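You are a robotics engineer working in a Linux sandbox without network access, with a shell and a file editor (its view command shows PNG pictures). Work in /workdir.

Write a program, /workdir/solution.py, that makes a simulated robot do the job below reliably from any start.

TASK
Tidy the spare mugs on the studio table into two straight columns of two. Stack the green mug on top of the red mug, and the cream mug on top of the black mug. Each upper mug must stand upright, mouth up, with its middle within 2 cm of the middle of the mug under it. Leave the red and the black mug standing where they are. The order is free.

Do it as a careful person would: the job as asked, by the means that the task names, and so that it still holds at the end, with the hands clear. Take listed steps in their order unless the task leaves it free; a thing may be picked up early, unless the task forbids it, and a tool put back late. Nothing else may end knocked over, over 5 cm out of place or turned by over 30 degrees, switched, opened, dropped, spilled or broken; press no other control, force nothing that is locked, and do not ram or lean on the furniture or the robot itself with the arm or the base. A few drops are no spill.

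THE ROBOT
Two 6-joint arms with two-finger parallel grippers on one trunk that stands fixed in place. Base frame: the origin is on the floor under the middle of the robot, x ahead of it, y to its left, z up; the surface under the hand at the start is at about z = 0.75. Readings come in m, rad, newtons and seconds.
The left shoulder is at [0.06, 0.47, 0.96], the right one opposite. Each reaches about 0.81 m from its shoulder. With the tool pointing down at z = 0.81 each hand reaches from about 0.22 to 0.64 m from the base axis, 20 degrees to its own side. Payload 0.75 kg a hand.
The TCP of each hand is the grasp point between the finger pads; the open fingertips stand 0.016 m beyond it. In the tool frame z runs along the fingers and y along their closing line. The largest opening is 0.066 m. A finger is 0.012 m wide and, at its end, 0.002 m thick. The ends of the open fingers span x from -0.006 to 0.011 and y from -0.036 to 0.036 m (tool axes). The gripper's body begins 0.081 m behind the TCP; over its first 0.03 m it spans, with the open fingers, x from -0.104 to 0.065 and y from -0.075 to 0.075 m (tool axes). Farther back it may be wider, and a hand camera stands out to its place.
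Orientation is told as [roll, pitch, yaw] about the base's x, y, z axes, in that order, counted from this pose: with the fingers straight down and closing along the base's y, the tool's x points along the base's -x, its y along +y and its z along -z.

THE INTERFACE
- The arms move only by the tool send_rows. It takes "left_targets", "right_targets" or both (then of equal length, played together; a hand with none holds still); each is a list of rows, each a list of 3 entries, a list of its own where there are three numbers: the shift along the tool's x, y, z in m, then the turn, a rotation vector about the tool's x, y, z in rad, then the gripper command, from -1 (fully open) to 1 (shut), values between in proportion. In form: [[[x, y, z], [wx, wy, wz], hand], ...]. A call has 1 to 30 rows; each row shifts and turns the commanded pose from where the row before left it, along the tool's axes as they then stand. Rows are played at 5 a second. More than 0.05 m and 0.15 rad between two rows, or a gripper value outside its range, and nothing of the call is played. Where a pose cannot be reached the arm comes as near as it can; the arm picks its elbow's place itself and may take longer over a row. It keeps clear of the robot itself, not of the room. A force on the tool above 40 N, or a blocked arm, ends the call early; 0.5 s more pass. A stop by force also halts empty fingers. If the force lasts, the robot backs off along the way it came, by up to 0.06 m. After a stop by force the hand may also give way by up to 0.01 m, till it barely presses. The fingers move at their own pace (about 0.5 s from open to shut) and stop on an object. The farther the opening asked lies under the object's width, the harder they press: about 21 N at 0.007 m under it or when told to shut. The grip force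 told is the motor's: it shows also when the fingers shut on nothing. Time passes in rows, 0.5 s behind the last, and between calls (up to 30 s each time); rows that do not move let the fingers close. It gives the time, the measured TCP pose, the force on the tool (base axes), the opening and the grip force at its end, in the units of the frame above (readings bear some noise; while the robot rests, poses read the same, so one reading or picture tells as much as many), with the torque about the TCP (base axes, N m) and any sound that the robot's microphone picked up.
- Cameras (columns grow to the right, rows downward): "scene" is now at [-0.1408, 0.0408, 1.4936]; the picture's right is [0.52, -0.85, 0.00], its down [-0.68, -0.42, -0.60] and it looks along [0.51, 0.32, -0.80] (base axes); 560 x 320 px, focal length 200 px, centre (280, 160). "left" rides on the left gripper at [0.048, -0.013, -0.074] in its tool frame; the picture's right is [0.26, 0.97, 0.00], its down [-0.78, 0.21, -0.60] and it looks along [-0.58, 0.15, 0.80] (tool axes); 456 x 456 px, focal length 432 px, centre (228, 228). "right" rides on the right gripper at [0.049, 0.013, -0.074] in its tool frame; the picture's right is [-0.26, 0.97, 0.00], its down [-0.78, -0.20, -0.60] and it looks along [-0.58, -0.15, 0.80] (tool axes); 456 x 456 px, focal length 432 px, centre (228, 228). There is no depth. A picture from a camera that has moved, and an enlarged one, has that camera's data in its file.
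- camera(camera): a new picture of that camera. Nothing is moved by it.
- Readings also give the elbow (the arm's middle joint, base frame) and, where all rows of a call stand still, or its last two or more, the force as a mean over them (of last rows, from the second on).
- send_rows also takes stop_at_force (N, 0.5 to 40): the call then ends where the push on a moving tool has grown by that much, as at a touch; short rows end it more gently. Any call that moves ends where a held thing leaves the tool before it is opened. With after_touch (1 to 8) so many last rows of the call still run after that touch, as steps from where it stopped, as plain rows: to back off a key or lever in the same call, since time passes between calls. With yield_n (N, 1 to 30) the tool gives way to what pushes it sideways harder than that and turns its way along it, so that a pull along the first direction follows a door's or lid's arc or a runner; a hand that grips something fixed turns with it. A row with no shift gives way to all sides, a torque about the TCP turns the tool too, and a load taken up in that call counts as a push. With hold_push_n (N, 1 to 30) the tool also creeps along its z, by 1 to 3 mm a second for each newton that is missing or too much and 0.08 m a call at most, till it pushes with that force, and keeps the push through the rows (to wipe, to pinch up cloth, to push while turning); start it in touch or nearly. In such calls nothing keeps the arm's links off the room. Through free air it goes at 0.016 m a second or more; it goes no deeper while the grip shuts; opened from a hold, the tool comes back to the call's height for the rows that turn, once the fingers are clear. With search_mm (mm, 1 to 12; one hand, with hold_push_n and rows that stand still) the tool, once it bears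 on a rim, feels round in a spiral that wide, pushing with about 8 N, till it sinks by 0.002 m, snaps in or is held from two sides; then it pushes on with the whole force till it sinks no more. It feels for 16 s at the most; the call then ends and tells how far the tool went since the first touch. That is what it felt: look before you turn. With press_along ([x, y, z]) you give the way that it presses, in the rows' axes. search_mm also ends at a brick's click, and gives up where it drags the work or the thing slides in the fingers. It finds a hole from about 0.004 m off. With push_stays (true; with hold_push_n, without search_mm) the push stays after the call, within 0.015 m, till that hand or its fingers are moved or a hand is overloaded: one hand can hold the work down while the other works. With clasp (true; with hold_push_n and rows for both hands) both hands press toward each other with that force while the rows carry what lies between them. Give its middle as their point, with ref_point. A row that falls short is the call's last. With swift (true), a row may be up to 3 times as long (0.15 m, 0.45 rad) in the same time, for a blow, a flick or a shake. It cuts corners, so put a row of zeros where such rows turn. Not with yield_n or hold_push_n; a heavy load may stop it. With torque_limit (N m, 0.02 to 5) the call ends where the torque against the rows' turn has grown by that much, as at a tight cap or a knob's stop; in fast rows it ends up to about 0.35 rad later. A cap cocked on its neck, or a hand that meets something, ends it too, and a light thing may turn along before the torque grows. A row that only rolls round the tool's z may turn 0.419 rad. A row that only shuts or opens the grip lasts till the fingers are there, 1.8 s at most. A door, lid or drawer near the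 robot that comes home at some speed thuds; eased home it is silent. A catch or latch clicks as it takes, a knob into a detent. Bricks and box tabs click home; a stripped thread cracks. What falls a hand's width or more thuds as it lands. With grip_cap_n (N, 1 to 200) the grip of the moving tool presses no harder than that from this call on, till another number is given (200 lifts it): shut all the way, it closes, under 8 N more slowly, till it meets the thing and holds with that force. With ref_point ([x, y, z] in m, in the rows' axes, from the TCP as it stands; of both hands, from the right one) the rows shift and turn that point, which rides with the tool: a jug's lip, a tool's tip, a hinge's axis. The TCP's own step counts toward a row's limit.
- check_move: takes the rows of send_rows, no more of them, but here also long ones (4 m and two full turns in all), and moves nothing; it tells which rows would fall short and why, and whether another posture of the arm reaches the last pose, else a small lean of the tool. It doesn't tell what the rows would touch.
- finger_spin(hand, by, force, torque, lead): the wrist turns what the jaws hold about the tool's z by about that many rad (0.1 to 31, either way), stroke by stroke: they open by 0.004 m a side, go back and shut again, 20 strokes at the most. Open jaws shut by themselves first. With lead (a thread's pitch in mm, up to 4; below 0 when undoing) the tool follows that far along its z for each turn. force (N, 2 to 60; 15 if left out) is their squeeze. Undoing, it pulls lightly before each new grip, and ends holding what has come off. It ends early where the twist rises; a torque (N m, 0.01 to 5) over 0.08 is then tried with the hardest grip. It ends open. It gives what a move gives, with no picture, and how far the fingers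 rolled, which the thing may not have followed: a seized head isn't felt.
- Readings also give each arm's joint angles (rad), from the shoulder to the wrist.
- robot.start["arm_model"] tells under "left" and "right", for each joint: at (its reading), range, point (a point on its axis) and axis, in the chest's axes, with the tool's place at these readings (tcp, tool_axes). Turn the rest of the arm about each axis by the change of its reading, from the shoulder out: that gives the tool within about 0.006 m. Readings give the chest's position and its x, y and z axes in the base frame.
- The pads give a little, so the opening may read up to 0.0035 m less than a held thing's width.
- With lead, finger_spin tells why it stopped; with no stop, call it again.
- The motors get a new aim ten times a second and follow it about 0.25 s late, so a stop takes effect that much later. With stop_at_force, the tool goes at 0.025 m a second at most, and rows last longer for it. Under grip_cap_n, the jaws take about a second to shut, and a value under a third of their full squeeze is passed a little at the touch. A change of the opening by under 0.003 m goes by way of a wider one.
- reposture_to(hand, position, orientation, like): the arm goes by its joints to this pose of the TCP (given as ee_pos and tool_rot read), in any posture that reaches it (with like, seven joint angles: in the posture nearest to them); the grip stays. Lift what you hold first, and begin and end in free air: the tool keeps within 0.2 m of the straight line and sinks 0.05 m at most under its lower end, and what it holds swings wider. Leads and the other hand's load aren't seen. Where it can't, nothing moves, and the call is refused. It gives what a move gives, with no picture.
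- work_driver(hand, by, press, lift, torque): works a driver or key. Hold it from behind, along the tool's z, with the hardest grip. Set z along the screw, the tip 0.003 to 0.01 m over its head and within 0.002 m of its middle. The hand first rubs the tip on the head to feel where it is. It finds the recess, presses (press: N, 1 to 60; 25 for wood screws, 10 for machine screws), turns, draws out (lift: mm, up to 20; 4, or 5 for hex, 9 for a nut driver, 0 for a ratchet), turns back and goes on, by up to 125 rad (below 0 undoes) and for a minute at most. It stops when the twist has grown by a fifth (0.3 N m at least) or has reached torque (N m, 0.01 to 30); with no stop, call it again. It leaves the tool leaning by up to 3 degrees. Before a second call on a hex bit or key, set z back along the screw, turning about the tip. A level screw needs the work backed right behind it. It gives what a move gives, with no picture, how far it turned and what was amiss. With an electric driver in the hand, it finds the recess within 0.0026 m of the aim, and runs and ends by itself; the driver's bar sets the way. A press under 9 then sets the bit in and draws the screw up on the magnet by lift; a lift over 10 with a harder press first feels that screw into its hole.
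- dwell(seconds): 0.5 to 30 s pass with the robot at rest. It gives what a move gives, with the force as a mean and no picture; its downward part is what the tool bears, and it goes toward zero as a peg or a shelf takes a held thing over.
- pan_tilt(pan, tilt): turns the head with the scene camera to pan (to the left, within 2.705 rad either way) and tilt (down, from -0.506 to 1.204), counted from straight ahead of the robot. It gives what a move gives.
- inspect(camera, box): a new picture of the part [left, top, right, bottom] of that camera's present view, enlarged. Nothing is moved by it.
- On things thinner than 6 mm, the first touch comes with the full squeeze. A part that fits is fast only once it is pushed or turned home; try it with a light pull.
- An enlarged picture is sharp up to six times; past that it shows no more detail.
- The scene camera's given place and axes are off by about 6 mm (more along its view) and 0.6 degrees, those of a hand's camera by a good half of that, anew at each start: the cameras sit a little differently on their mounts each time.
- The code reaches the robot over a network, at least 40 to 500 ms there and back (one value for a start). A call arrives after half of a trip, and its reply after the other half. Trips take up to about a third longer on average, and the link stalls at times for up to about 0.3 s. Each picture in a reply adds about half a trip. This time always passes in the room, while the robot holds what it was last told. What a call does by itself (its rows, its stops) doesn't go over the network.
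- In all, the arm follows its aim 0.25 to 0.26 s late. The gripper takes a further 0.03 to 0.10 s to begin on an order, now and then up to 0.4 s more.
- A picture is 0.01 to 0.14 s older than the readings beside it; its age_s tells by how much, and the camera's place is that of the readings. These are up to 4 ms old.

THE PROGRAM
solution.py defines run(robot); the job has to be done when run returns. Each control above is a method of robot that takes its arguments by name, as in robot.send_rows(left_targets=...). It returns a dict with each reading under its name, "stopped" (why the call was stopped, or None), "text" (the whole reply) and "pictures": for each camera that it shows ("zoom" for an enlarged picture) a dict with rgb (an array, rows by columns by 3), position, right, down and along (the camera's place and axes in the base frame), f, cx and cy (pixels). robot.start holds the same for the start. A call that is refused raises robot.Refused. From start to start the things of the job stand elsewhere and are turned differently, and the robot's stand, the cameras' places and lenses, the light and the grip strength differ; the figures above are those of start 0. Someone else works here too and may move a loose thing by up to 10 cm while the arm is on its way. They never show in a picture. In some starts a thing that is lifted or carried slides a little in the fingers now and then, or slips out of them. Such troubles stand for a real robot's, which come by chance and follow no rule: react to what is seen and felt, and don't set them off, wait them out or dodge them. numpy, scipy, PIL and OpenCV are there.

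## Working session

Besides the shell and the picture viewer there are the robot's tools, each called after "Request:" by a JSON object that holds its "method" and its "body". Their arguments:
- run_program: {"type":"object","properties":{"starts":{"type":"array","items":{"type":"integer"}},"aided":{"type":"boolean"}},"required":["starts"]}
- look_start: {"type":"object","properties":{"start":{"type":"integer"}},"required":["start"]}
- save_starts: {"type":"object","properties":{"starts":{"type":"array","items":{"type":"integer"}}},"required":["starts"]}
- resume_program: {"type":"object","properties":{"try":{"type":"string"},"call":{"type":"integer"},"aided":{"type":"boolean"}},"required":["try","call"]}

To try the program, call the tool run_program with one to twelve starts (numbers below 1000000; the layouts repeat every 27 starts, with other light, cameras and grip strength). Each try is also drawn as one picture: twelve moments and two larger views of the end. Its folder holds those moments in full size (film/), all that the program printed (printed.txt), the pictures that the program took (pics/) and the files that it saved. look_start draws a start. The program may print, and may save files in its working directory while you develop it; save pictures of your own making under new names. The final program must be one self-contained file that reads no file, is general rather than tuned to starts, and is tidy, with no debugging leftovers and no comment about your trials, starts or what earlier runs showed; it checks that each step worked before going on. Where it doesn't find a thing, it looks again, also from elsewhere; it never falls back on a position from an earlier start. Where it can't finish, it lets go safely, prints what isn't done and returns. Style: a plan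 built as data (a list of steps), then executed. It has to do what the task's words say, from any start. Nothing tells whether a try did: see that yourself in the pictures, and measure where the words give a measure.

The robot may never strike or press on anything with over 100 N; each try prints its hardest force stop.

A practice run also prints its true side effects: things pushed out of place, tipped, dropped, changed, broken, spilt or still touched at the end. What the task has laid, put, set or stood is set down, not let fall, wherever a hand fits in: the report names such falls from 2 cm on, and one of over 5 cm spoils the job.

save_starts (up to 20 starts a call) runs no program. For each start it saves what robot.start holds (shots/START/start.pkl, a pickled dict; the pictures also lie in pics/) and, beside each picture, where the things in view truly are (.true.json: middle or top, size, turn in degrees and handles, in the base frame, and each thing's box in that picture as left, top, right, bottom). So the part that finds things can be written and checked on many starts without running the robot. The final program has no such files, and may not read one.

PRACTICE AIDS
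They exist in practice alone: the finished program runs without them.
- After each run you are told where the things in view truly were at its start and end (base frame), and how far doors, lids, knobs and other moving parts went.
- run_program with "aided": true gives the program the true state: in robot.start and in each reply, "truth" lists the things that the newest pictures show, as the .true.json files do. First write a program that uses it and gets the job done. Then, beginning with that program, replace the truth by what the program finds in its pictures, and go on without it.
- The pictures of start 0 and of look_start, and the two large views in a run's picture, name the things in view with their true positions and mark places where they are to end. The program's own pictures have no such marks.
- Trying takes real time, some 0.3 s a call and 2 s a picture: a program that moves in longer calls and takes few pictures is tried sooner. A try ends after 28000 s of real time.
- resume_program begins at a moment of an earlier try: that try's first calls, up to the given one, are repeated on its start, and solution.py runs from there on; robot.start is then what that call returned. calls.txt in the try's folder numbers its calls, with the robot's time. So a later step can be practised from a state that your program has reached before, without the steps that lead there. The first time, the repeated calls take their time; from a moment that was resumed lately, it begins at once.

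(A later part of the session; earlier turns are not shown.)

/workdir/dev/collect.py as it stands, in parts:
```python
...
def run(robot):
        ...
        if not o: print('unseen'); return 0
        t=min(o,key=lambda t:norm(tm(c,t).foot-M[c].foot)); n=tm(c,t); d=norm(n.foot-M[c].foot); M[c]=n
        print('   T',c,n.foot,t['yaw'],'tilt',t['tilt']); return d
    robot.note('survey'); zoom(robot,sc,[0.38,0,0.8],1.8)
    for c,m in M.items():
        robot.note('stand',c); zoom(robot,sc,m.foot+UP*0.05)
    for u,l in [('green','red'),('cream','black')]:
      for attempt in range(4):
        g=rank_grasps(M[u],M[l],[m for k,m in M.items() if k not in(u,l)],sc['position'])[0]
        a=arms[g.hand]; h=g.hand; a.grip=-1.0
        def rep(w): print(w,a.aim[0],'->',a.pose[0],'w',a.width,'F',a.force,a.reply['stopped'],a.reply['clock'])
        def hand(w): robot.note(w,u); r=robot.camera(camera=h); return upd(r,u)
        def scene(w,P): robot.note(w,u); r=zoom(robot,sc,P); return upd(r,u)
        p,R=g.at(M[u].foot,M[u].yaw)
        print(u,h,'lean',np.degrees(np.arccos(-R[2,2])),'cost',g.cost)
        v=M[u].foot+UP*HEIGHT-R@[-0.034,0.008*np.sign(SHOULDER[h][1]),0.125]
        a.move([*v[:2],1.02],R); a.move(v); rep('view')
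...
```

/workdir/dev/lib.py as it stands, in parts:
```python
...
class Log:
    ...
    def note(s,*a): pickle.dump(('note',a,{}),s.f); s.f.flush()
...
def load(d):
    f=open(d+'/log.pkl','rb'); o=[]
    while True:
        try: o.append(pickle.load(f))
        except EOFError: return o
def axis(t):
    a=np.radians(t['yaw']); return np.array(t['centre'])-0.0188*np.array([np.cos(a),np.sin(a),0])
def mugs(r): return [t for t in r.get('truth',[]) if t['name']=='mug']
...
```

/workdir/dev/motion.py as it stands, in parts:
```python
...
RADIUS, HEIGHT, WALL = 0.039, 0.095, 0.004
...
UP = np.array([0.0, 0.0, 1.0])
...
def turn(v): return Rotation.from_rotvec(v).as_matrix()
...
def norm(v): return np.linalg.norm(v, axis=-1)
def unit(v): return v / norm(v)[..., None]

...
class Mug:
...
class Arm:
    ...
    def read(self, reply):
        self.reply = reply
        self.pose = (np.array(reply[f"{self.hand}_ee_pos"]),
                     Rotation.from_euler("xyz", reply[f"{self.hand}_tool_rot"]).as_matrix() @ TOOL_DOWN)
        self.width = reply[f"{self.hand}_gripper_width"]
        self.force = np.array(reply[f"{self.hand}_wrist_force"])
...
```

```bash
cd /workdir; python3 - <<'EOF'
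import glob,re
for d in sorted(glob.glob('runs/008_*'),key=lambda d:int(d.split('start')[1])):
    L=open(d+'/out.txt').read().split('\n'); o=[]; last=''
    for i,l in enumerate(L):
        if ' lean ' in l: o.append('|%s ln%d'%(l[0],float(l.split()[3])+.5))
        elif l.startswith('slide'): o.append('sl%d'%(float(l.split()[1])*1000))
        elif l.startswith('LOST'): o.append('LOST')
        elif l.startswith('   T'):
            if last in('lift','hover','touch','up'): o.append(last[0]+l.split()[-1])
        if l and not l.startswith(' '): 
            last=l.split()[0]
            if 'stopped' in l and last!='touch': o.append('STOP-'+last)
            if last=='shut': o.append('w'+l.split(' w ')[1].split()[0][4:])
    print(d[9:],' '.join(o))
EOF
grep -A3 "cream right" runs/008_start22/out.txt | head -5 | cut -c1-200; grep -E "^(down|pre)" runs/008_start22/out.txt | cut -c1-170
```

```text
start1 |g ln5 |g ln5 |g ln5 w34 l3 sl6 h2 t2 u5 |c ln0 w48 l7 sl33 h8 t9 u13
start4 |g ln0 w48 l3 sl3 h11 t11 u16 |c ln0 w37 l3 sl1 h5 t5 u5
start5 |g ln0 |g ln0 w42 l4 sl5 h1 t1 u1 |c ln5 w53 l3 sl1 h5 t5 u8
start6 |g ln5 w37 l4 sl7 h5 t5 u10 |c ln0 w39 l4 sl2 h4 t4 u6
start8 |g ln5 |g ln5 w37 l5 sl4 h4 t4 u12 |c ln10 w44 l2 sl0 h1 t1 u1
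start13 |g ln0 |g ln0 w43 l4 sl8 h4 t4 u1 |c ln0 w4 l3 sl2 h1 t1 u5
start14 |g ln15 w66 l6 sl12 h1 t1 u2 |c ln0 w43 l2 sl0 h2 t1 u1
start18 |g ln0 |g ln0 w37 l4 sl4 h3 t3 u3 |c ln5 w49 l3 sl3 h3 t3 u9
start19 |g ln5 w49 l2 sl0 h3 t3 u3 |c ln0 w45 l3 sl3 h1 t0 u0
start20 |g ln10 w37 l2 sl3 h4 t4 u7 |c ln0 |c ln5 w47 l2 sl1 h2 t2 u2
start22 |g ln0 w46 l6 sl8 h2 t3 u10 |c ln15 STOP-down |c ln15 STOP-down |c ln15 STOP-down |c ln15 STOP-down
start23 |g ln5 w42 l5 sl13 h2 t2 u5 |c ln0 w48 l4 sl5 h3 t3 u2
cream right lean 15.000000000000018 cost 2.0470571880922663
view [ 0.5602 -0.2304  0.9569] -> [ 0.5386 -0.2489  0.9366] w 0.0659 F [30.7 16.1  2.6] None 54.4
   T cream [ 0.541  -0.2932  0.75  ] -90.0 tilt 0
pre [ 0.5046 -0.2868  0.881 ] -> [ 0.4886 -0.3089  0.8649] w 0.0401 F [19.2 10.3 -3.6] None 56.6
--
pre [0.529  0.3298 0.881 ] -> [0.526  0.3286 0.8675] w 0.0402 F [19.5 -6.5 -2.2] None 18.3
down [0.529  0.3298 0.814 ] -> [0.5301 0.3275 0.8196] w 0.0402 F [1.7 0.9 5. ] None 22.0
pre [ 0.5046 -0.2868  0.881 ] -> [ 0.4886 -0.3089  0.8649] w 0.0401 F [19.2 10.3 -3.6] None 56.6
down [ 0.4918 -0.3082  0.8634] -> [ 0.4918 -0.3082  0.8634] w 0.04 F [-4.2 -1.2 -1. ] stopped in row 5 (right hand): the force on the tool changed by as much as was asked
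pre [ 0.5086 -0.2858  0.88  ] -> [ 0.4813 -0.315   0.8677] w 0.04 F [18.6  9.4 -3.9] None 66.2
down [ 0.4861 -0.3135  0.8539] -> [ 0.4861 -0.3135  0.8539] w 0.04 F [-4.  -1.3 -1.1] stopped in row 7 (right hand): the force on the tool changed by as much as was asked
pre [ 0.5106 -0.2848  0.881 ] -> [ 0.4826 -0.3136  0.87  ] w 0.0403 F [18.5  9.8 -3.2] None 76.4
down [ 0.4875 -0.313   0.8528] -> [ 0.4875 -0.313   0.8528] w 0.0403 F [-2.7 -0.1 -1.8] stopped in row 7 (right hand): the force on the tool changed by as much as was ask
pre [ 0.5126 -0.2848  0.881 ] -> [ 0.4829 -0.3121  0.8705] w 0.0402 F [17.5 10.3 -3.5] None 86.6
down [ 0.4879 -0.3115  0.8516] -> [ 0.4879 -0.3115  0.8516] w 0.0402 F [-3.6 -1.4 -1.4] stopped in row 8 (right hand): the force on the tool changed by as much as was ask
```

```bash
cd /workdir; python3 - <<'EOF'
import sys; sys.path.insert(0,'dev')
from lib import *
import glob
L=load('runs/008_start22')
seen=set()
for k,kw,r in L:
    if k=='send_rows':
        ex=[l for l in r['text'].split('\n') if not l.startswith(('left_','right_','chest','head','clock')) and 'joints allow' not in l]
        for l in ex:
            if l[:25] not in seen: seen.add(l[:25]); print(r['clock'],l[:300],'||',[q for q in r if 'short' in q],r['stopped'])
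for d in sorted(glob.glob('runs/008_*'),key=lambda d:int(d.split('start')[1])):
    L=load(d); c=None
    for i,(k,kw,r) in enumerate(L):
        if k=='note' and kw[0]=='touch':
            u=kw[1]; h='left' if u=='green' else 'right'
            def pair(r):
                ms=mugs(r); up=[t for t in ms if t['centre'][2]>0.86 and (('left' in h)==(True))==(h=='left')]
                P=np.array(L[i-1][2][h+'_ee_pos']); up=min(up,key=lambda t:np.linalg.norm(axis(t)[:2]-P[:2]))
                lo=min([t for t in ms if t['centre'][2]<0.82],key=lambda t:np.linalg.norm(axis(t)-axis(up)))
                a=np.radians(up['yaw']); e=np.array([np.cos(a),np.sin(a),0]); n=np.cross([0,0,1],e); d=(axis(up)-axis(lo))*1000
                hz=(up['handles'][0][2]-up['centre'][2])*1000-7.5
                return 'd(%+3.0f %+3.0f %4.1f) t%2d hdown%+3.0f'%(d@e,d@n,d[2],up['tilt'],-np.degrees(hz/54))
            try: print(d[14:].ljust(2),u[0],'pre',pair(L[i-2][2]),'| touch',pair(L[i+1][2]),'Fz',L[i-1][2][h+'_wrist_force'][2],'| open',pair(L[i+2][2]),'| up',pair(L[i+3][2]))
            except Exception as e: print(d,u,e)
EOF
```

```text
40.4 stopped in row 11 (left hand): the force on the tool changed by as much as was asked; the commanded pose now lies on the row's line, as far along as the tool got || [] stopped in row 11 (left hand): the force on the tool changed by as much as was asked; the commanded pose now lies on the row's line, as far along as the tool got
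53.2 right hand out of reach, approached as far as the arm can: row 20 (row 20: the arm is stretched; short by 0.014 m and 0.07 rad) || [] None
58.9 stopped in row 5 (right hand): the force on the tool changed by as much as was asked; the commanded pose now lies on the row's line, as far along as the tool got || [] stopped in row 5 (right hand): the force on the tool changed by as much as was asked; the commanded pose now lies on the row's line, as far along as the tool got
69.1 stopped in row 7 (right hand): the force on the tool changed by as much as was asked; the commanded pose now lies on the row's line, as far along as the tool got || [] stopped in row 7 (right hand): the force on the tool changed by as much as was asked; the commanded pose now lies on the row's line, as far along as the tool got
89.6 stopped in row 8 (right hand): the force on the tool changed by as much as was asked; the commanded pose now lies on the row's line, as far along as the tool got || [] stopped in row 8 (right hand): the force on the tool changed by as much as was asked; the commanded pose now lies on the row's line, as far along as the tool got
1  g pre d( -2  -2 103.0) t 2 hdown +2 | touch d( +3  +1 97.0) t 2 hdown +1 Fz -2.0 | open d( +2  +0 90.0) t 5 hdown +5 | up d( +2  +0 90.0) t 5 hdown +5
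1  c pre d( +1  +1 111.0) t 9 hdown +9 | touch d( +3  +0 105.0) t 9 hdown +8 Fz -6.7 | open d( +3  +0 88.0) t13 hdown+12 | up d( +3  +0 88.0) t13 hdown+12
4  g pre d( +0  -0 113.0) t11 hdown +8 | touch d( +1  +1 110.0) t11 hdown +8 Fz -3.2 | open d( +3  +3 88.0) t16 hdown+13 | up d( +3  +2 88.0) t16 hdown+12
4  c pre d( +1  +0 106.0) t 5 hdown +5 | touch d( +1  -1 91.0) t 5 hdown +5 Fz 2.2 | open d( +1  -1 91.0) t 5 hdown +5 | up d( +1  -1 91.0) t 5 hdown +5
5  g pre d( -0  +0 107.0) t 1 hdown -1 | touch d( +1  -1 92.0) t 1 hdown -1 Fz -3.7 | open d( +1  -1 92.0) t 1 hdown -1 | up d( +1  -1 92.0) t 1 hdown -1
5  c pre d( -0  -1 111.0) t 5 hdown +3 | touch d( +1  -0 92.0) t 5 hdown +3 Fz -2.9 | open d( +1  +1 91.0) t 8 hdown +4 | up d( +1  +1 91.0) t 8 hdown +4
6  g pre d( -1  -1 107.0) t 5 hdown +5 | touch d( +2  +4 100.0) t 5 hdown +4 Fz -1.5 | open d( +2  -2 90.0) t10 hdown +4 | up d( +2  -2 90.0) t10 hdown +4
6  c pre d( +1  -1 107.0) t 4 hdown +2 | touch d( +5  -0 102.0) t 4 hdown +2 Fz -2.7 | open d( +1  -1 90.0) t 6 hdown +5 | up d( +1  -1 90.0) t 6 hdown +5
8  g pre d( -1  -1 108.0) t 4 hdown -2 | touch d( -1  -1 103.0) t 4 hdown -2 Fz -5.2 | open d( +2  +3 90.0) t12 hdown +6 | up d( +2  +3 90.0) t12 hdown +6
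8  c pre d( +0  +1 106.0) t 1 hdown +1 | touch d( +0  -0 92.0) t 1 hdown +1 Fz -0.4 | open d( +0  -0 92.0) t 1 hdown +1 | up d( +0  -0 92.0) t 1 hdown +1
13 g pre d( +1  +0 108.0) t 4 hdown -5 | touch d( -2  +1 105.0) t 4 hdown -4 Fz -5.0 | open d( -0  -0 92.0) t 1 hdown -1 | up d( -0  -0 92.0) t 1 hdown -1
13 c pre d( -1  -1 102.0) t 2 hdown -1 | touch d( -0  +2 99.0) t 1 hdown -1 Fz -4.4 | open d( +1  +0 91.0) t 5 hdown +5 | up d( +1  +0 91.0) t 5 hdown +5
14 g pre d( +1  -1 104.0) t 1 hdown +1 | touch d( -1  +0 98.0) t 1 hdown +1 Fz -8.3 | open d( +0  +1 91.0) t 2 hdown +2 | up d( +0  +1 91.0) t 2 hdown +2
14 c pre d( +0  +1 102.0) t 1 hdown -1 | touch d( +1  -0 91.0) t 1 hdown +1 Fz -3.8 | open d( +0  -1 92.0) t 1 hdown -1 | up d( +0  -1 92.0) t 1 hdown -1
18 g pre d( +0  +1 107.0) t 3 hdown +3 | touch d( +2  +0 91.0) t 3 hdown +3 Fz -3.6 | open d( +2  +0 91.0) t 3 hdown +3 | up d( +2  +0 91.0) t 3 hdown +3
18 c pre d( +0  -1 107.0) t 3 hdown +2 | touch d( +0  +0 104.0) t 3 hdown +3 Fz -3.6 | open d( +2  +0 89.0) t 9 hdown +7 | up d( +2  +0 89.0) t 9 hdown +7
19 g pre d( -0  +0 110.0) t 2 hdown -3 | touch d( -0  +0 92.0) t 3 hdown -4 Fz -0.2 | open d( -1  -1 93.0) t 3 hdown -4 | up d( -1  -1 93.0) t 3 hdown -4
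19 c pre d( -2  -0 105.0) t 1 hdown -1 | touch d( +1  -0 91.0) t 0 hdown -1 Fz -2.1 | open d( +1  -0 92.0) t 0 hdown -1 | up d( +1  -0 92.0) t 0 hdown -1
20 g pre d( +0  +0 106.0) t 4 hdown +3 | touch d( -1  -1 92.0) t 4 hdown +3 Fz 0.3 | open d( +2  +1 90.0) t 7 hdown +4 | up d( +2  +1 90.0) t 7 hdown +4
20 c pre d( +1  +0 107.0) t 2 hdown -1 | touch d( +1  +0 92.0) t 2 hdown -1 Fz -2.2 | open d( -0  +0 92.0) t 2 hdown -2 | up d( -0  +0 92.0) t 2 hdown -2
22 g pre d( -1  +0 107.0) t 2 hdown -1 | touch d( -1  +1 94.0) t 3 hdown +1 Fz -4.7 | open d( +0  -1 91.0) t10 hdown +4 | up d( +0  -1 91.0) t10 hdown +4
23 g pre d( +1  -1 106.0) t 2 hdown +2 | touch d( +1  -1 103.0) t 2 hdown +2 Fz -6.4 | open d( +1  -0 90.0) t 5 hdown +4 | up d( +1  -0 90.0) t 5 hdown +4
23 c pre d( -1  +1 104.0) t 3 hdown -1 | touch d( +2  +1 98.0) t 3 hdown -1 Fz -5.2 | open d( +1  -1 92.0) t 2 hdown +1 | up d( +1  -1 92.0) t 2 hdown +1
```

```bash
cd /workdir; cat > dev/data.py <<'EOF'
import sys; sys.path.insert(0,'/workdir/dev')
import lib, glob, numpy as np
COL=['green','red','cream','black']
def samples(pattern='runs/00[78]_*',kinds=None):
    """Yields (run, kind, colour, picture, truth by colour, last readings)."""
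    for d in sorted(glob.glob('/workdir/'+pattern)):
        L=lib.load(d); T=None; note=None; last=L[0][2]
        for k,kw,r in L:
            if k=='note': note=kw; continue
            if 'clock' in r: last=r
            ms=lib.mugs(r)
            if T is None:
                if k=='camera' and len(ms)==4: T=dict(zip(COL,ms))
                else: continue
            left=list(ms); new={}
            for c in COL:
                for t in left:
                    if np.linalg.norm(np.array(t['centre'])-T[c]['centre'])<0.004: new[c]=t; left.remove(t); break
            for t in left:
                cs=[c for c in COL if c not in new]
                if note and len(note)>1 and note[1] in cs and note[0]!='stand': c=note[1]
                else: c=min(cs,key=lambda c:np.linalg.norm(np.array(t['centre'])-T[c]['centre']))
                new[c]=t
            T={**T,**new}
            if r.get('pictures') and k in('camera','inspect'):
                kind=note[0] if note else 'scene'
                if kinds is None or kind in kinds:
                    yield d.split('/')[-1],kind,(note[1] if note and len(note)>1 else None),list(r['pictures'].values())[0],T,last
def tile(ims,cols,out='/workdir/view/a.png'):
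    from PIL import Image
    h,w=ims[0].shape[:2]; rows=-(-len(ims)//cols); A=np.zeros((h*rows,w*cols,3),np.uint8)
    for i,a in enumerate(ims): A[i//cols*h:i//cols*h+h,i%cols*w:i%cols*w+w]=a
    Image.fromarray(A).save(out)
EOF
python3 - <<'EOF'
import sys; sys.path.insert(0,'dev')
from data import *
S=list(samples(kinds=['stand','touch']))
a=[p['rgb'][50:270,170:390] for d,k,c,p,T,_ in S if k=='stand' and c=='black'][:14]
b=[p['rgb'][30:250,170:390] for d,k,c,p,T,_ in S if k=='touch' and c=='cream'][:14]
tile(a+b,7)
EOF
```

```text
Traceback (most recent call last):
  File "<stdin>", line 3, in <module>
  File "/workdir/dev/data.py", line 22, in samples
    else: c=min(cs,key=lambda c:np.linalg.norm(np.array(t['centre'])-T[c]['centre']))
            ~~~^^^^^^^^^^^^^^^^^^^^^^^^^^^^^^^^^^^^^^^^^^^^^^^^^^^^^^^^^^^^^^^^^^^^^^
ValueError: min() iterable argument is empty
```

View /workdir/view/a.png

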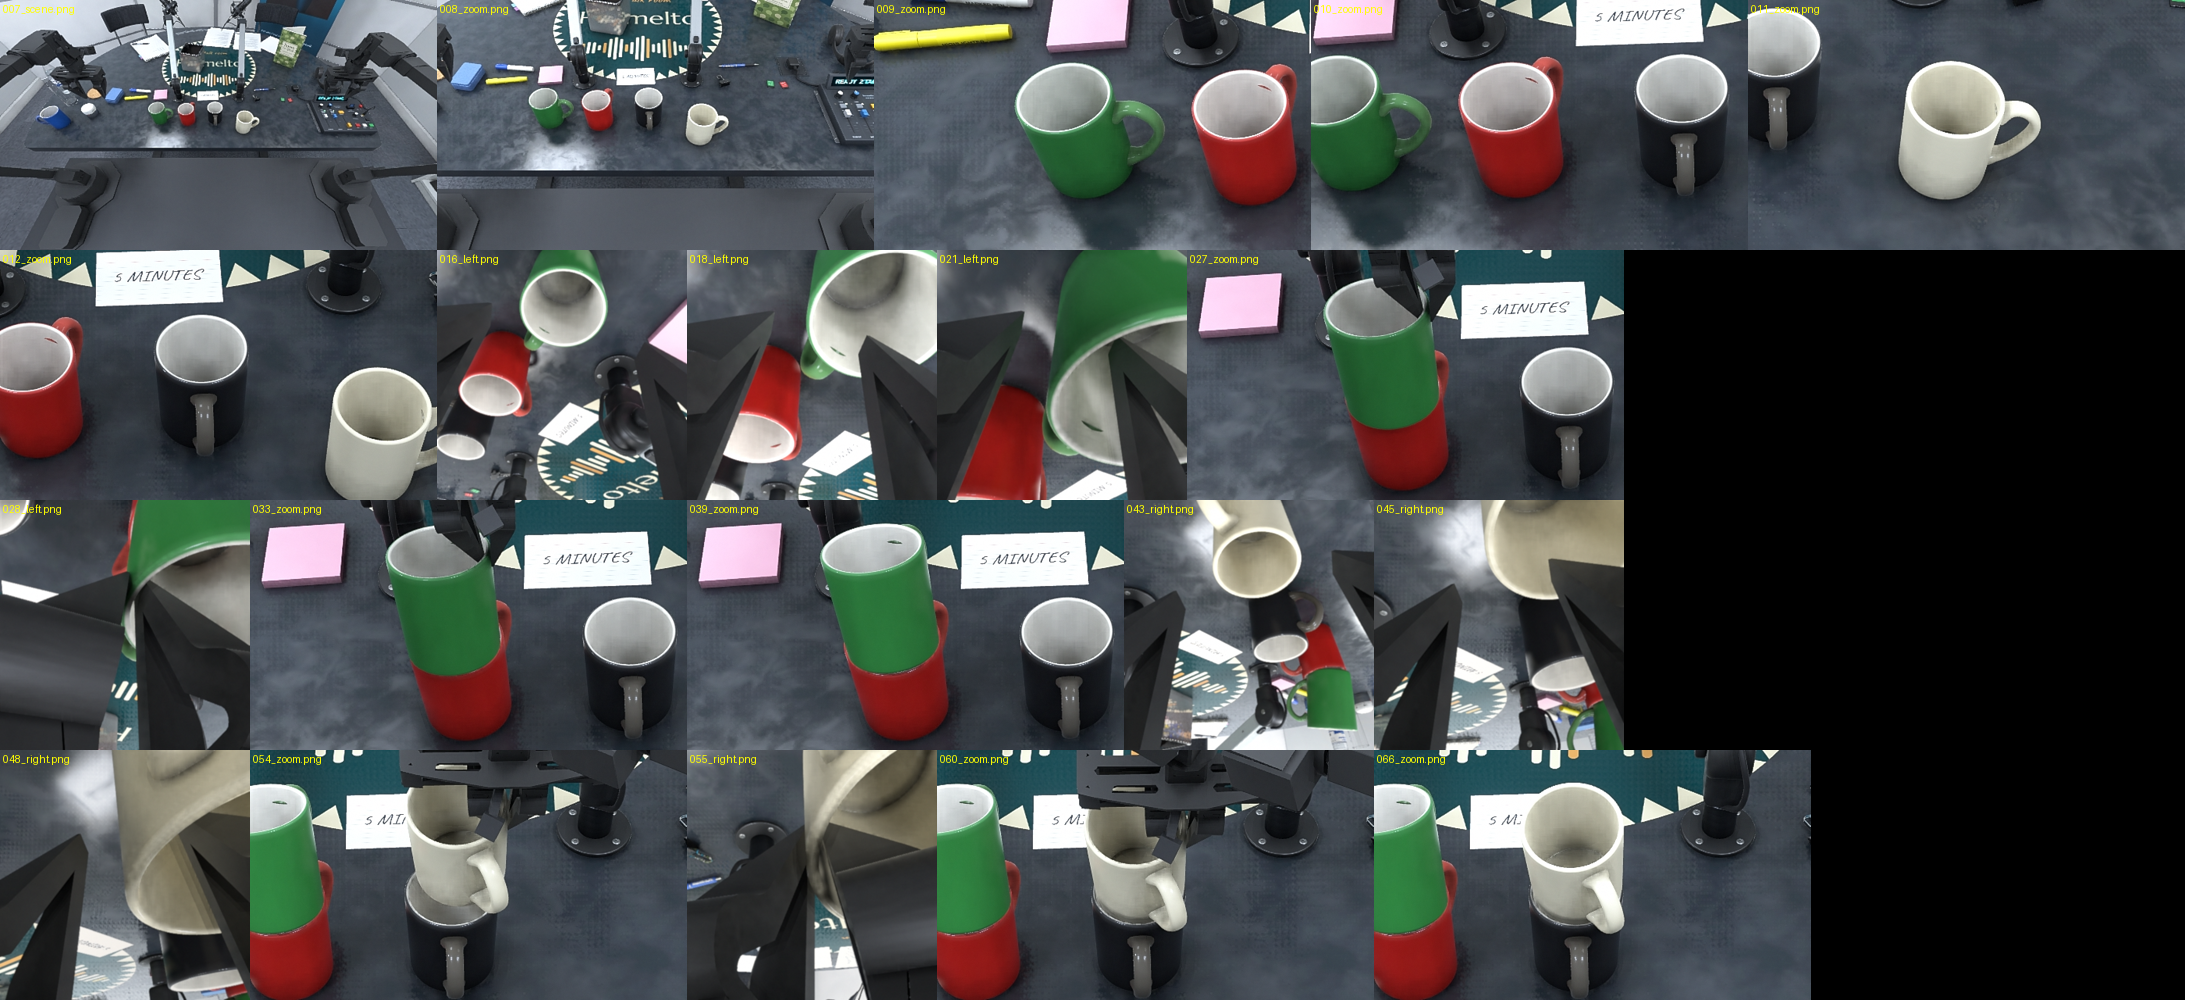

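```bash
cd /workdir; sed -i "s/def mugs(r): return .*/def mugs(r): return [t for t in r.get('truth',[]) if t['name']=='mug' and t['centre'][1]<0.62]/" dev/lib.py; rm view/a.png; python3 - <<'EOF'
import sys; sys.path.insert(0,'dev')
from data import *
S=list(samples(kinds=['stand','touch']))
a=[p['rgb'][50:270,170:390] for d,k,c,p,T,_ in S if k=='stand' and c=='black'][:14]
b=[p['rgb'][30:250,170:390] for d,k,c,p,T,_ in S if k=='touch' and c=='cream'][:14]
tile(a+b,7)
EOF
```

```text
(no output)
```

View /workdir/view/a.png

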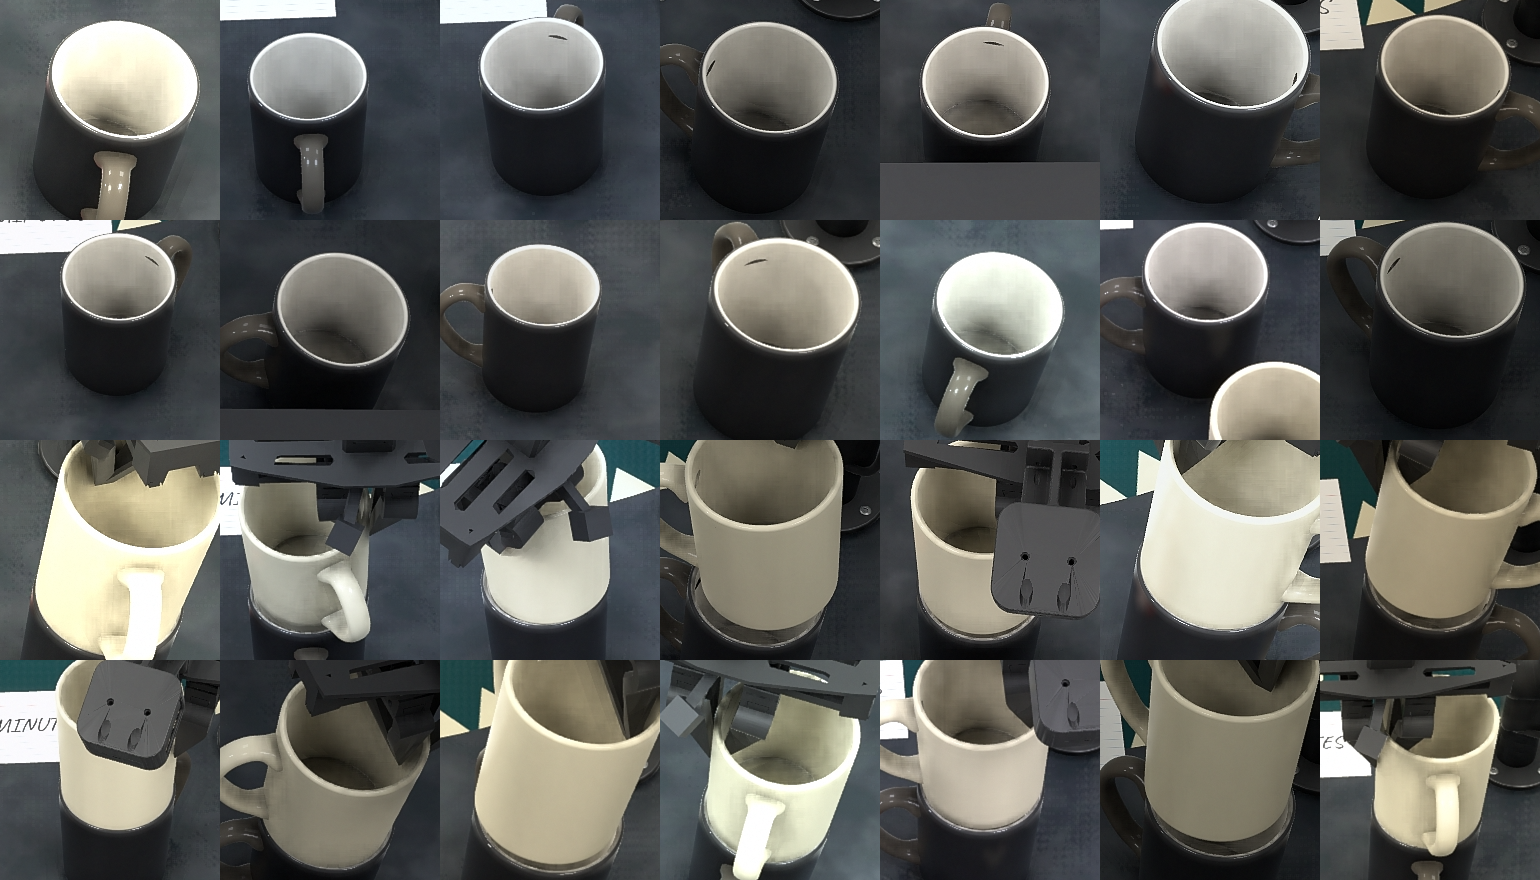

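```bash
cd /workdir; cat > dev/vision.py <<'EOF'
from motion import *
import cv2

FOOT_FILLET, LIP_FILLET = 0.005, 0.002
LINING_RADIUS, LINING_Z = 0.0373, 0.095
TINT = {"green": (-0.6, 1.0, -0.4), "red": (1.0, -0.5, -0.5), "cream": (0.55, 0.55, -0.35), "black": (-0.5, -0.7, -1.0)}
WHITENESS = {"green": (0.6, 0.0, 0.4), "red": (0.0, 0.5, 0.5), "cream": (0.33, 0.33, 0.33), "black": (0.33, 0.33, 0.33)}
# The gripper as boxes (low corner, high corner) in the tool's axes.
HAND_BOXES = np.array([
    [(-0.011, -0.010, -0.010), (0.011, 0.010, 0.016)],
    [(-0.020, -0.022, -0.040), (0.020, 0.022, -0.010)],
    [(-0.030, -0.038, -0.081), (0.030, 0.038, -0.040)],
    [(-0.038, -0.075, -0.115), (0.038, 0.075, -0.081)],
    [(0.035, -0.026, -0.095), (0.065, 0.026, -0.062)],
    [(-0.104, -0.024, -0.140), (-0.038, 0.024, -0.081)],
    [(-0.035, -0.035, -0.240), (0.035, 0.035, -0.115)]])

def dot(a, b): return np.sum(a * b, -1)

def behind_hand(points, eye, p, R):
    """Which points (..., n, 3) the gripper at pose p, R hides from the eye."""
    start = (points - p[..., None, :]) @ R
    ray = (eye - points) @ R + 1e-9
    hidden = False
    for low, high in HAND_BOXES:
        a, b = (low - start) / ray, (high - start) / ray
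        hidden = hidden | (np.maximum(np.minimum(a, b).max(-1), 0) < np.maximum(a, b).min(-1))
    return hidden

def behind_mug(points, eye, mug):
    """Which points the body of the mug hides from the eye."""
    start, ray = points - mug.foot, unit(eye - points)
    up, climb = dot(start, mug.axis), dot(ray, mug.axis)
    side, drift = start - up[..., None] * mug.axis, ray - climb[..., None] * mug.axis
    ends = np.stack([-up, HEIGHT - up]) / (climb + 1e-9)
    first, last = np.maximum(ends.min(0), 0), ends.max(0)
    nearest = np.clip(-dot(side, drift) / (dot(drift, drift) + 1e-9), first, last)
    return (last > first) & (norm(side + nearest[..., None] * drift) < RADIUS)

class View:
    def __init__(self, picture):
        self.eye = np.array(picture["position"])
        self.axes = np.array([picture["right"], picture["down"], picture["along"]])
        self.f, self.centre = picture["f"], np.array([picture["cx"], picture["cy"]])
        self.rgb = picture["rgb"].astype(np.float32)
        self.size = np.array(self.rgb.shape[1::-1])
        self.blurred = {}
    def pixels(self, points):
        local = (points - self.eye) @ self.axes.T
        return self.centre + self.f * local[..., :2] / np.maximum(local[..., 2:], 1e-3)
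    def shows(self, pixels):
        return np.all((pixels > 2) & (pixels < self.size - 2), -1)
    def scale(self, point):
        return self.f / max((point - self.eye) @ self.axes[2], 0.03)
    def colours(self, pixels, blur=0.7):
        blur = max(0.7, round(blur, 1))
        if blur not in self.blurred:
            self.blurred[blur] = cv2.GaussianBlur(self.rgb, (0, 0), blur)
        grid = (pixels - 0.5).astype(np.float32).reshape(len(pixels), -1, 2)
        values = cv2.remap(self.blurred[blur], grid, None, cv2.INTER_LINEAR, borderMode=cv2.BORDER_REPLICATE)
        return values.reshape(*pixels.shape[:-1], 3)

RIM, LIP, SIDE, FOOT = range(4)
def outline(colour, foot, axis, eye, count):
    """Edges of a mug as the eye sees them: points, tangents, outward ways and kinds."""
    foot = np.asarray(foot)[..., None, :]
    sight = eye - foot
    level = sight - dot(sight, axis)[..., None] * axis
    near = unit(level)
    across = np.cross(axis, near)
    edge = np.arccos(np.minimum(RADIUS / norm(level), 0.9))
    steps = (np.arange(count) + 0.5) / count * 2 - 1
    def spokes(angles):
        return np.cos(angles)[..., None] * near + np.sin(angles)[..., None] * across
    def arc(angles, radius, height, fillet, sign, kind):
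        spoke = spokes(angles)
        tangent = np.cross(axis, spoke)
        core = foot + radius * spoke + height * axis
        out = unit(np.cross(tangent, eye - core)) * sign
        return core + fillet * out, tangent, out, np.full(count, kind)
    front, back = edge * steps, np.pi + (np.pi - edge) * steps
    if colour == "cream":
        parts = [arc(back, RADIUS - LIP_FILLET, HEIGHT - LIP_FILLET, LIP_FILLET, 1, RIM),
                 arc(front * 0.85, RADIUS - WALL + LIP_FILLET, HEIGHT - LIP_FILLET, LIP_FILLET, -1, LIP)]
    else:
        parts = [arc(angles, LINING_RADIUS, LINING_Z, 0, 1, RIM) for angles in (back, front)]
    parts.append(arc(front, RADIUS - FOOT_FILLET, FOOT_FILLET, FOOT_FILLET, 1, FOOT))
    spoke = spokes(edge * np.sign(steps))
    rise = 0.008 + abs(steps)[:, None] * (HEIGHT - 0.012)
    parts.append((foot + RADIUS * spoke + rise * axis, axis + 0 * spoke, spoke, np.full(count, SIDE)))
    points, tangents, outs = (np.concatenate([part[i] for part in parts], -2) for i in range(3))
    return points, tangents, outs, np.concatenate([part[3] for part in parts])

def edge_frames(view, points, tangents, outs):
    pixels = view.pixels(points)
    along = unit(view.pixels(points + 1e-4 * tangents) - pixels + 1e-12)
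    normals = along[..., ::-1] * [1, -1]
    return pixels, normals * np.sign(dot(normals, view.pixels(points + 1e-4 * outs) - pixels))[..., None]

def channels(colour, kinds):
    return np.where((kinds <= LIP)[:, None], WHITENESS[colour], TINT[colour])

def refine(view, mug, hides=None, sway=(0.02, 0.02, 0.02, 0.1), reaches=(0.006, 0.004, 0.002, 0.001, 0.001), debug=None):
    """Fits the mug's outline to the picture's edges. sway: how far x, y, z and tilt may stray."""
    foot, axis, strayed = mug.foot, mug.axis, np.zeros(6)
    stiffness = 1 / np.r_[sway, sway[3], sway[3]] ** 2
    for reach in reaches:
        for _ in range(2):
            points, tangents, outs, kinds = outline(mug.colour, foot, axis, view.eye, 48)
            pixels, normals = edge_frames(view, points, tangents, outs)
            seen = view.shows(pixels) & ~(hides(points) if hides else np.zeros(len(points), bool))
            middle = foot + axis * HEIGHT / 2
            span = max(2.5, reach * view.scale(middle))
            offsets = np.linspace(-span, span, 21)
            shades = view.colours(pixels[:, None] + offsets[:, None] * normals[:, None], span / 4)
            width = max(1.0, span / 3)
            inner, outer = (view.colours(pixels[:, None] + (offsets[:, None] + side * width) * normals[:, None], span / 4) for side in (-1, 1))
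            fall = dot(inner - outer, channels(mug.colour, kinds)[:, None])
            contrast = fall / (shades.mean((1, 2))[:, None] + 20)
            peaks = (fall[:, 1:-1] >= fall[:, :-2]) & (fall[:, 1:-1] > fall[:, 2:])
            best = 1 + np.argmax(contrast[:, 1:-1] * peaks * np.exp(-0.7 * (offsets[1:-1] / span) ** 2), 1)
            rows = np.arange(len(best))
            before, peak, after = (fall[rows, best + i] for i in (-1, 0, 1))
            miss = offsets[best] + span / 10 * np.clip(0.5 * (before - after) / np.minimum(before - 2 * peak + after, -1e-6), -1, 1)
            strength = np.clip(contrast[rows, best] / np.where(kinds == LIP, 0.05, 0.15) - 0.15, 0, 1) * peaks[rows, best - 1] * seen
            nudges = [e + 0 * points for e in np.eye(3)] + [np.cross(e, points - middle) for e in np.eye(3)]
            slopes = np.stack([dot(view.pixels(points + 1e-5 * n) - pixels, normals) / 1e-5 for n in nudges], 1)
            change = np.zeros(6)
            for tolerance in span * np.array([1, 0.5, 0.3, 0.25, 0.25]):
                weights = strength / (1 + ((miss - slopes @ change) / tolerance) ** 2) ** 2 / (span / 2.5) ** 2
                change = np.linalg.solve(slopes.T * weights @ slopes + np.diag(stiffness),
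                                         slopes.T * weights @ miss - stiffness * strayed)
            strayed += change
            axis = turn(change[3:]) @ axis
            foot = middle + change[:3] - axis * HEIGHT / 2
    left = miss - slopes @ change
    agree = strength * (abs(left) < 0.4 * span)
    if debug is not None: debug.update(pixels=pixels, left=left, agree=agree, kinds=kinds, seen=seen, scale=view.scale(middle))
    return replace(mug, foot=foot, axis=axis), agree.sum() / max(seen.sum(), 48), agree.mean()

def is_colour(colour, shades, white):
    r, g, b = np.moveaxis(shades + 4, -1, 0)
    if colour == "green":
        return (g > 1.3 * r) & (g > 1.15 * b)
    if colour == "red":
        return (r > 1.5 * g) & (r > 1.5 * b)
    plain = shades.max(-1) + 4 < 1.7 * (shades.min(-1) + 8)
    return plain & ((g > 0.7 * white) & (g > 70) if colour == "cream" else g < 0.6 * white)

def likeness(view, colour, feet, axis, step, hides=None):
    """How well a mug at each of these places would explain the picture, from 0 to 1."""
    points, tangents, outs, kinds = outline(colour, feet, axis, view.eye, 14)
    pixels, normals = edge_frames(view, points, tangents, outs)
    seen = view.shows(pixels) & ~(hides(points) if hides else np.zeros(points.shape[:-1], bool))
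    width = max(1.0, 0.7 * step * view.scale(feet.mean(0) + axis * HEIGHT))
    inner, outer = (view.colours(pixels + side * width * normals, width / 2) for side in (-1, 1))
    contrast = dot(inner - outer, channels(colour, kinds)) / ((inner + outer).mean(-1) / 2 + 20)
    edges = np.sum(np.clip(contrast / np.where(kinds == LIP, 0.1, 0.5), 0, 1) * seen, 1) / np.maximum(seen.sum(1), 0.6 * len(kinds))
    wall = points[:, 16:26] - axis * 0.02
    mouth = 0.5 * (points[:, 2:12] + (feet + axis * HEIGHT)[:, None])
    white = np.median(view.colours(view.pixels(mouth), width / 2)[..., 1], 1)[:, None]
    shown = view.shows(view.pixels(wall)) & ~(hides(wall) if hides else np.zeros(wall.shape[:-1], bool))
    right = is_colour(colour, view.colours(view.pixels(wall), width / 2), white)
    return edges * (np.sum(right * shown, 1) + 0.5) / (shown.sum(1) + 1)

def search(view, mug, ranges, step, hides=None, sway=(0.02, 0.02, 0.02, 0.1), tries=3):
    grid = np.meshgrid(*(np.arange(-round(r / step), round(r / step) + 1) * step for r in ranges))
    feet = mug.foot + np.stack([g.ravel() for g in grid], 1)
    scores = likeness(view, mug.colour, feet, mug.axis, step, hides)
    found = []
    for _ in range(tries):
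        foot = feet[np.argmax(scores)]
        fit, support, share = refine(view, replace(mug, foot=foot), hides, sway, (step, step * 0.6, 0.003, 0.002, 0.001))
        found.append((likeness(view, mug.colour, fit.foot[None], fit.axis, 0.003, hides)[0] * support, fit, support, share))
        scores[norm(feet - foot) < 2.5 * step] = 0
    return sorted(found, key=lambda f: -f[0])
EOF
cat > dev/t1.py <<'EOF'
from data import *
from vision import *
def tmug(c,t): return Mug(c,lib.axis(t)-UP*0.047,UP,np.radians(t['yaw']))
def draw(p,v,dbg,z=1):
    im=cv2.resize(p['rgb'],None,fx=z,fy=z,interpolation=cv2.INTER_CUBIC)
    for q,a,s in zip(dbg['pixels'],dbg['agree'],dbg['seen']):
        cv2.circle(im,tuple((q*z*8-4).astype(int)),8,(0,255,255) if a>.3 else (255,0,255) if s else (0,0,255),-1,cv2.LINE_AA,3)
    return im
if __name__=='__main__':
    res={};ims=[]
    for d,k,c,p,T,_ in samples(kinds=['stand']):
        v=View(p); m=tmug(c,T[c])
        f=search(v,m,(0.03,0.03,0),0.005,sway=(.02,.02,1e-4,1e-3))[0]; dbg={}
        g,s,sh=refine(v,f[1],sway=(.05,.05,.05,.2),debug=dbg)
        ray=unit(m.foot-v.eye)
        print(d[4:],c.ljust(5),'%.2f %.2f'%(f[0],f[2]),((f[1].foot-m.foot)*1000).round(1)[:2],'free: %.2f depth %.1f tilt'%(s,(g.foot+g.axis*.047-f[1].foot-UP*.047)@ray*1000),np.degrees(g.axis[:2]).round(1))
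        if len(ims)<8: ims.append(draw(p,v,dbg,2)[20:620,260:860])
    tile([cv2.resize(i,(400,400),interpolation=cv2.INTER_AREA) for i in ims],4)
EOF
cd dev; time python3 t1.py | head -40
```

```text
start21 green 0.33 0.51 [-8.2 -3.5] free: 0.76 depth -7.0 tilt [-1.4 -0.7]
start21 red   0.29 0.45 [-8.6 -1.5] free: 0.68 depth 2.1 tilt [-0.9 -0.5]
start21 cream 0.48 0.55 [-11.8   3.5] free: 0.69 depth 9.2 tilt [-0.4  0.5]
start21 black 0.35 0.49 [-9.5 -0.4] free: 0.62 depth -2.2 tilt [-1.1  0.2]
start24 green 0.39 0.61 [-6.  11.5] free: 0.83 depth -3.0 tilt [-1.6 -1.4]
start24 red   0.46 0.57 [-5.5 12.6] free: 0.77 depth 0.8 tilt [-1.5 -1. ]
start24 cream 0.61 0.69 [-6.8 14.8] free: 0.81 depth 5.2 tilt [-1.2 -0.3]
start24 black 0.48 0.59 [-8.8 13.5] free: 0.75 depth 5.6 tilt [-1.5 -0.5]
start7 green 0.22 0.37 [0.7 4.6] free: 0.85 depth -19.3 tilt [-2.3 -0.4]
start7 red   0.18 0.29 [-1.6  4.9] free: 0.78 depth -20.8 tilt [-1.5 -1.2]
start7 cream 0.31 0.35 [0.4 0.3] free: 0.77 depth -17.4 tilt [-1.5  0.8]
start7 black 0.32 0.47 [2.4 3.7] free: 0.68 depth -19.1 tilt [-2.   0.6]
start1 green 0.39 0.60 [-3.6  1.3] free: 0.81 depth -2.0 tilt [-1.5 -0.8]
start1 red   0.36 0.49 [-5.1  1.9] free: 0.74 depth -1.6 tilt [-1.6 -0.3]
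start1 cream 0.54 0.60 [-9.5  7.1] free: 0.77 depth 6.3 tilt [-1.   0.5]
start1 black 0.32 0.45 [-6.   6.2] free: 0.78 depth -0.6 tilt [-1.2 -0.6]
start13 green 0.35 0.56 [-5.9 -0.1] free: 0.85 depth -1.8 tilt [-1.6 -0.9]
start13 red   0.32 0.43 [-5.3  3.4] free: 0.84 depth -2.8 tilt [-1.2 -0.9]
start13 cream 0.46 0.51 [-3.1  7.2] free: 0.77 depth 3.0 tilt [-1.   0.9]
start13 black 0.25 0.40 [-3.9  5.3] free: 0.58 depth 7.1 tilt [-3.2  0.5]
start14 green 0.16 0.32 [ 6.8 -1.7] free: 0.72 depth -21.5 tilt [-2.3 -0.7]
start14 red   0.21 0.32 [ 5.7 -2.6] free: 0.67 depth -12.6 tilt [-2.   0.4]
start14 cream 0.18 0.30 [ 5.9 -5.3] free: 0.60 depth -20.5 tilt [-1.   1.5]
start14 black 0.23 0.35 [ 8.7 -5.3] free: 0.72 depth -19.2 tilt [-1.8  1. ]
start18 green 0.24 0.42 [1.4 0. ] free: 0.82 depth -15.9 tilt [-1.9 -0.1]
start18 red   0.29 0.43 [ 1.1 -1. ] free: 0.82 depth -17.6 tilt [-1.8  0.4]
start18 cream 0.25 0.36 [ 0.4 -4.1] free: 0.64 depth -12.6 tilt [0.1 1.6]
start18 black 0.24 0.36 [ 1.7 -2.9] free: 0.79 depth -15.5 tilt [-1.4  0.9]
start19 green 0.32 0.53 [17.1 -6.3] free: 0.82 depth -7.8 tilt [-2.8 -1. ]
start19 red   0.34 0.52 [14.4 -5.1] free: 0.82 depth -8.3 tilt [-2.8 -0.2]
start19 cream 0.54 0.59 [12.2 -4.9] free: 0.86 depth -5.5 tilt [-2.3  0.3]
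start19 black 0.26 0.46 [13.9 -5.9] free: 0.72 depth -5.7 tilt [-2.3  0.5]
start20 green 0.33 0.56 [-6.2 -1.6] free: 0.79 depth -10.6 tilt [-1.2 -0.8]
start20 red   0.38 0.61 [-10.6  -0.6] free: 0.83 depth -5.7 tilt [-1.  -0.7]
start20 cream 0.51 0.55 [-10.2  -1.3] free: 0.78 depth -5.8 tilt [-0.8  0.5]
start20 black 0.22 0.40 [-9.  1.] free: 0.54 depth 8.7 tilt [-3.3  1.1]
start22 green 0.34 0.60 [3.  7.4] free: 0.76 depth -8.1 tilt [-2.1 -1.1]
start22 red   0.35 0.53 [1.3 8.4] free: 0.75 depth -8.0 tilt [-1.9 -1.1]
start22 cream 0.60 0.66 [0.3 8.7] free: 0.82 depth 1.7 tilt [-1.5 -0.1]
start22 black 0.43 0.57 [1.8 8.5] free: 0.72 depth -4.3 tilt [-2.  -0.4]
real	0m7.820s
user	0m7.561s
sys	0m0.236s
```

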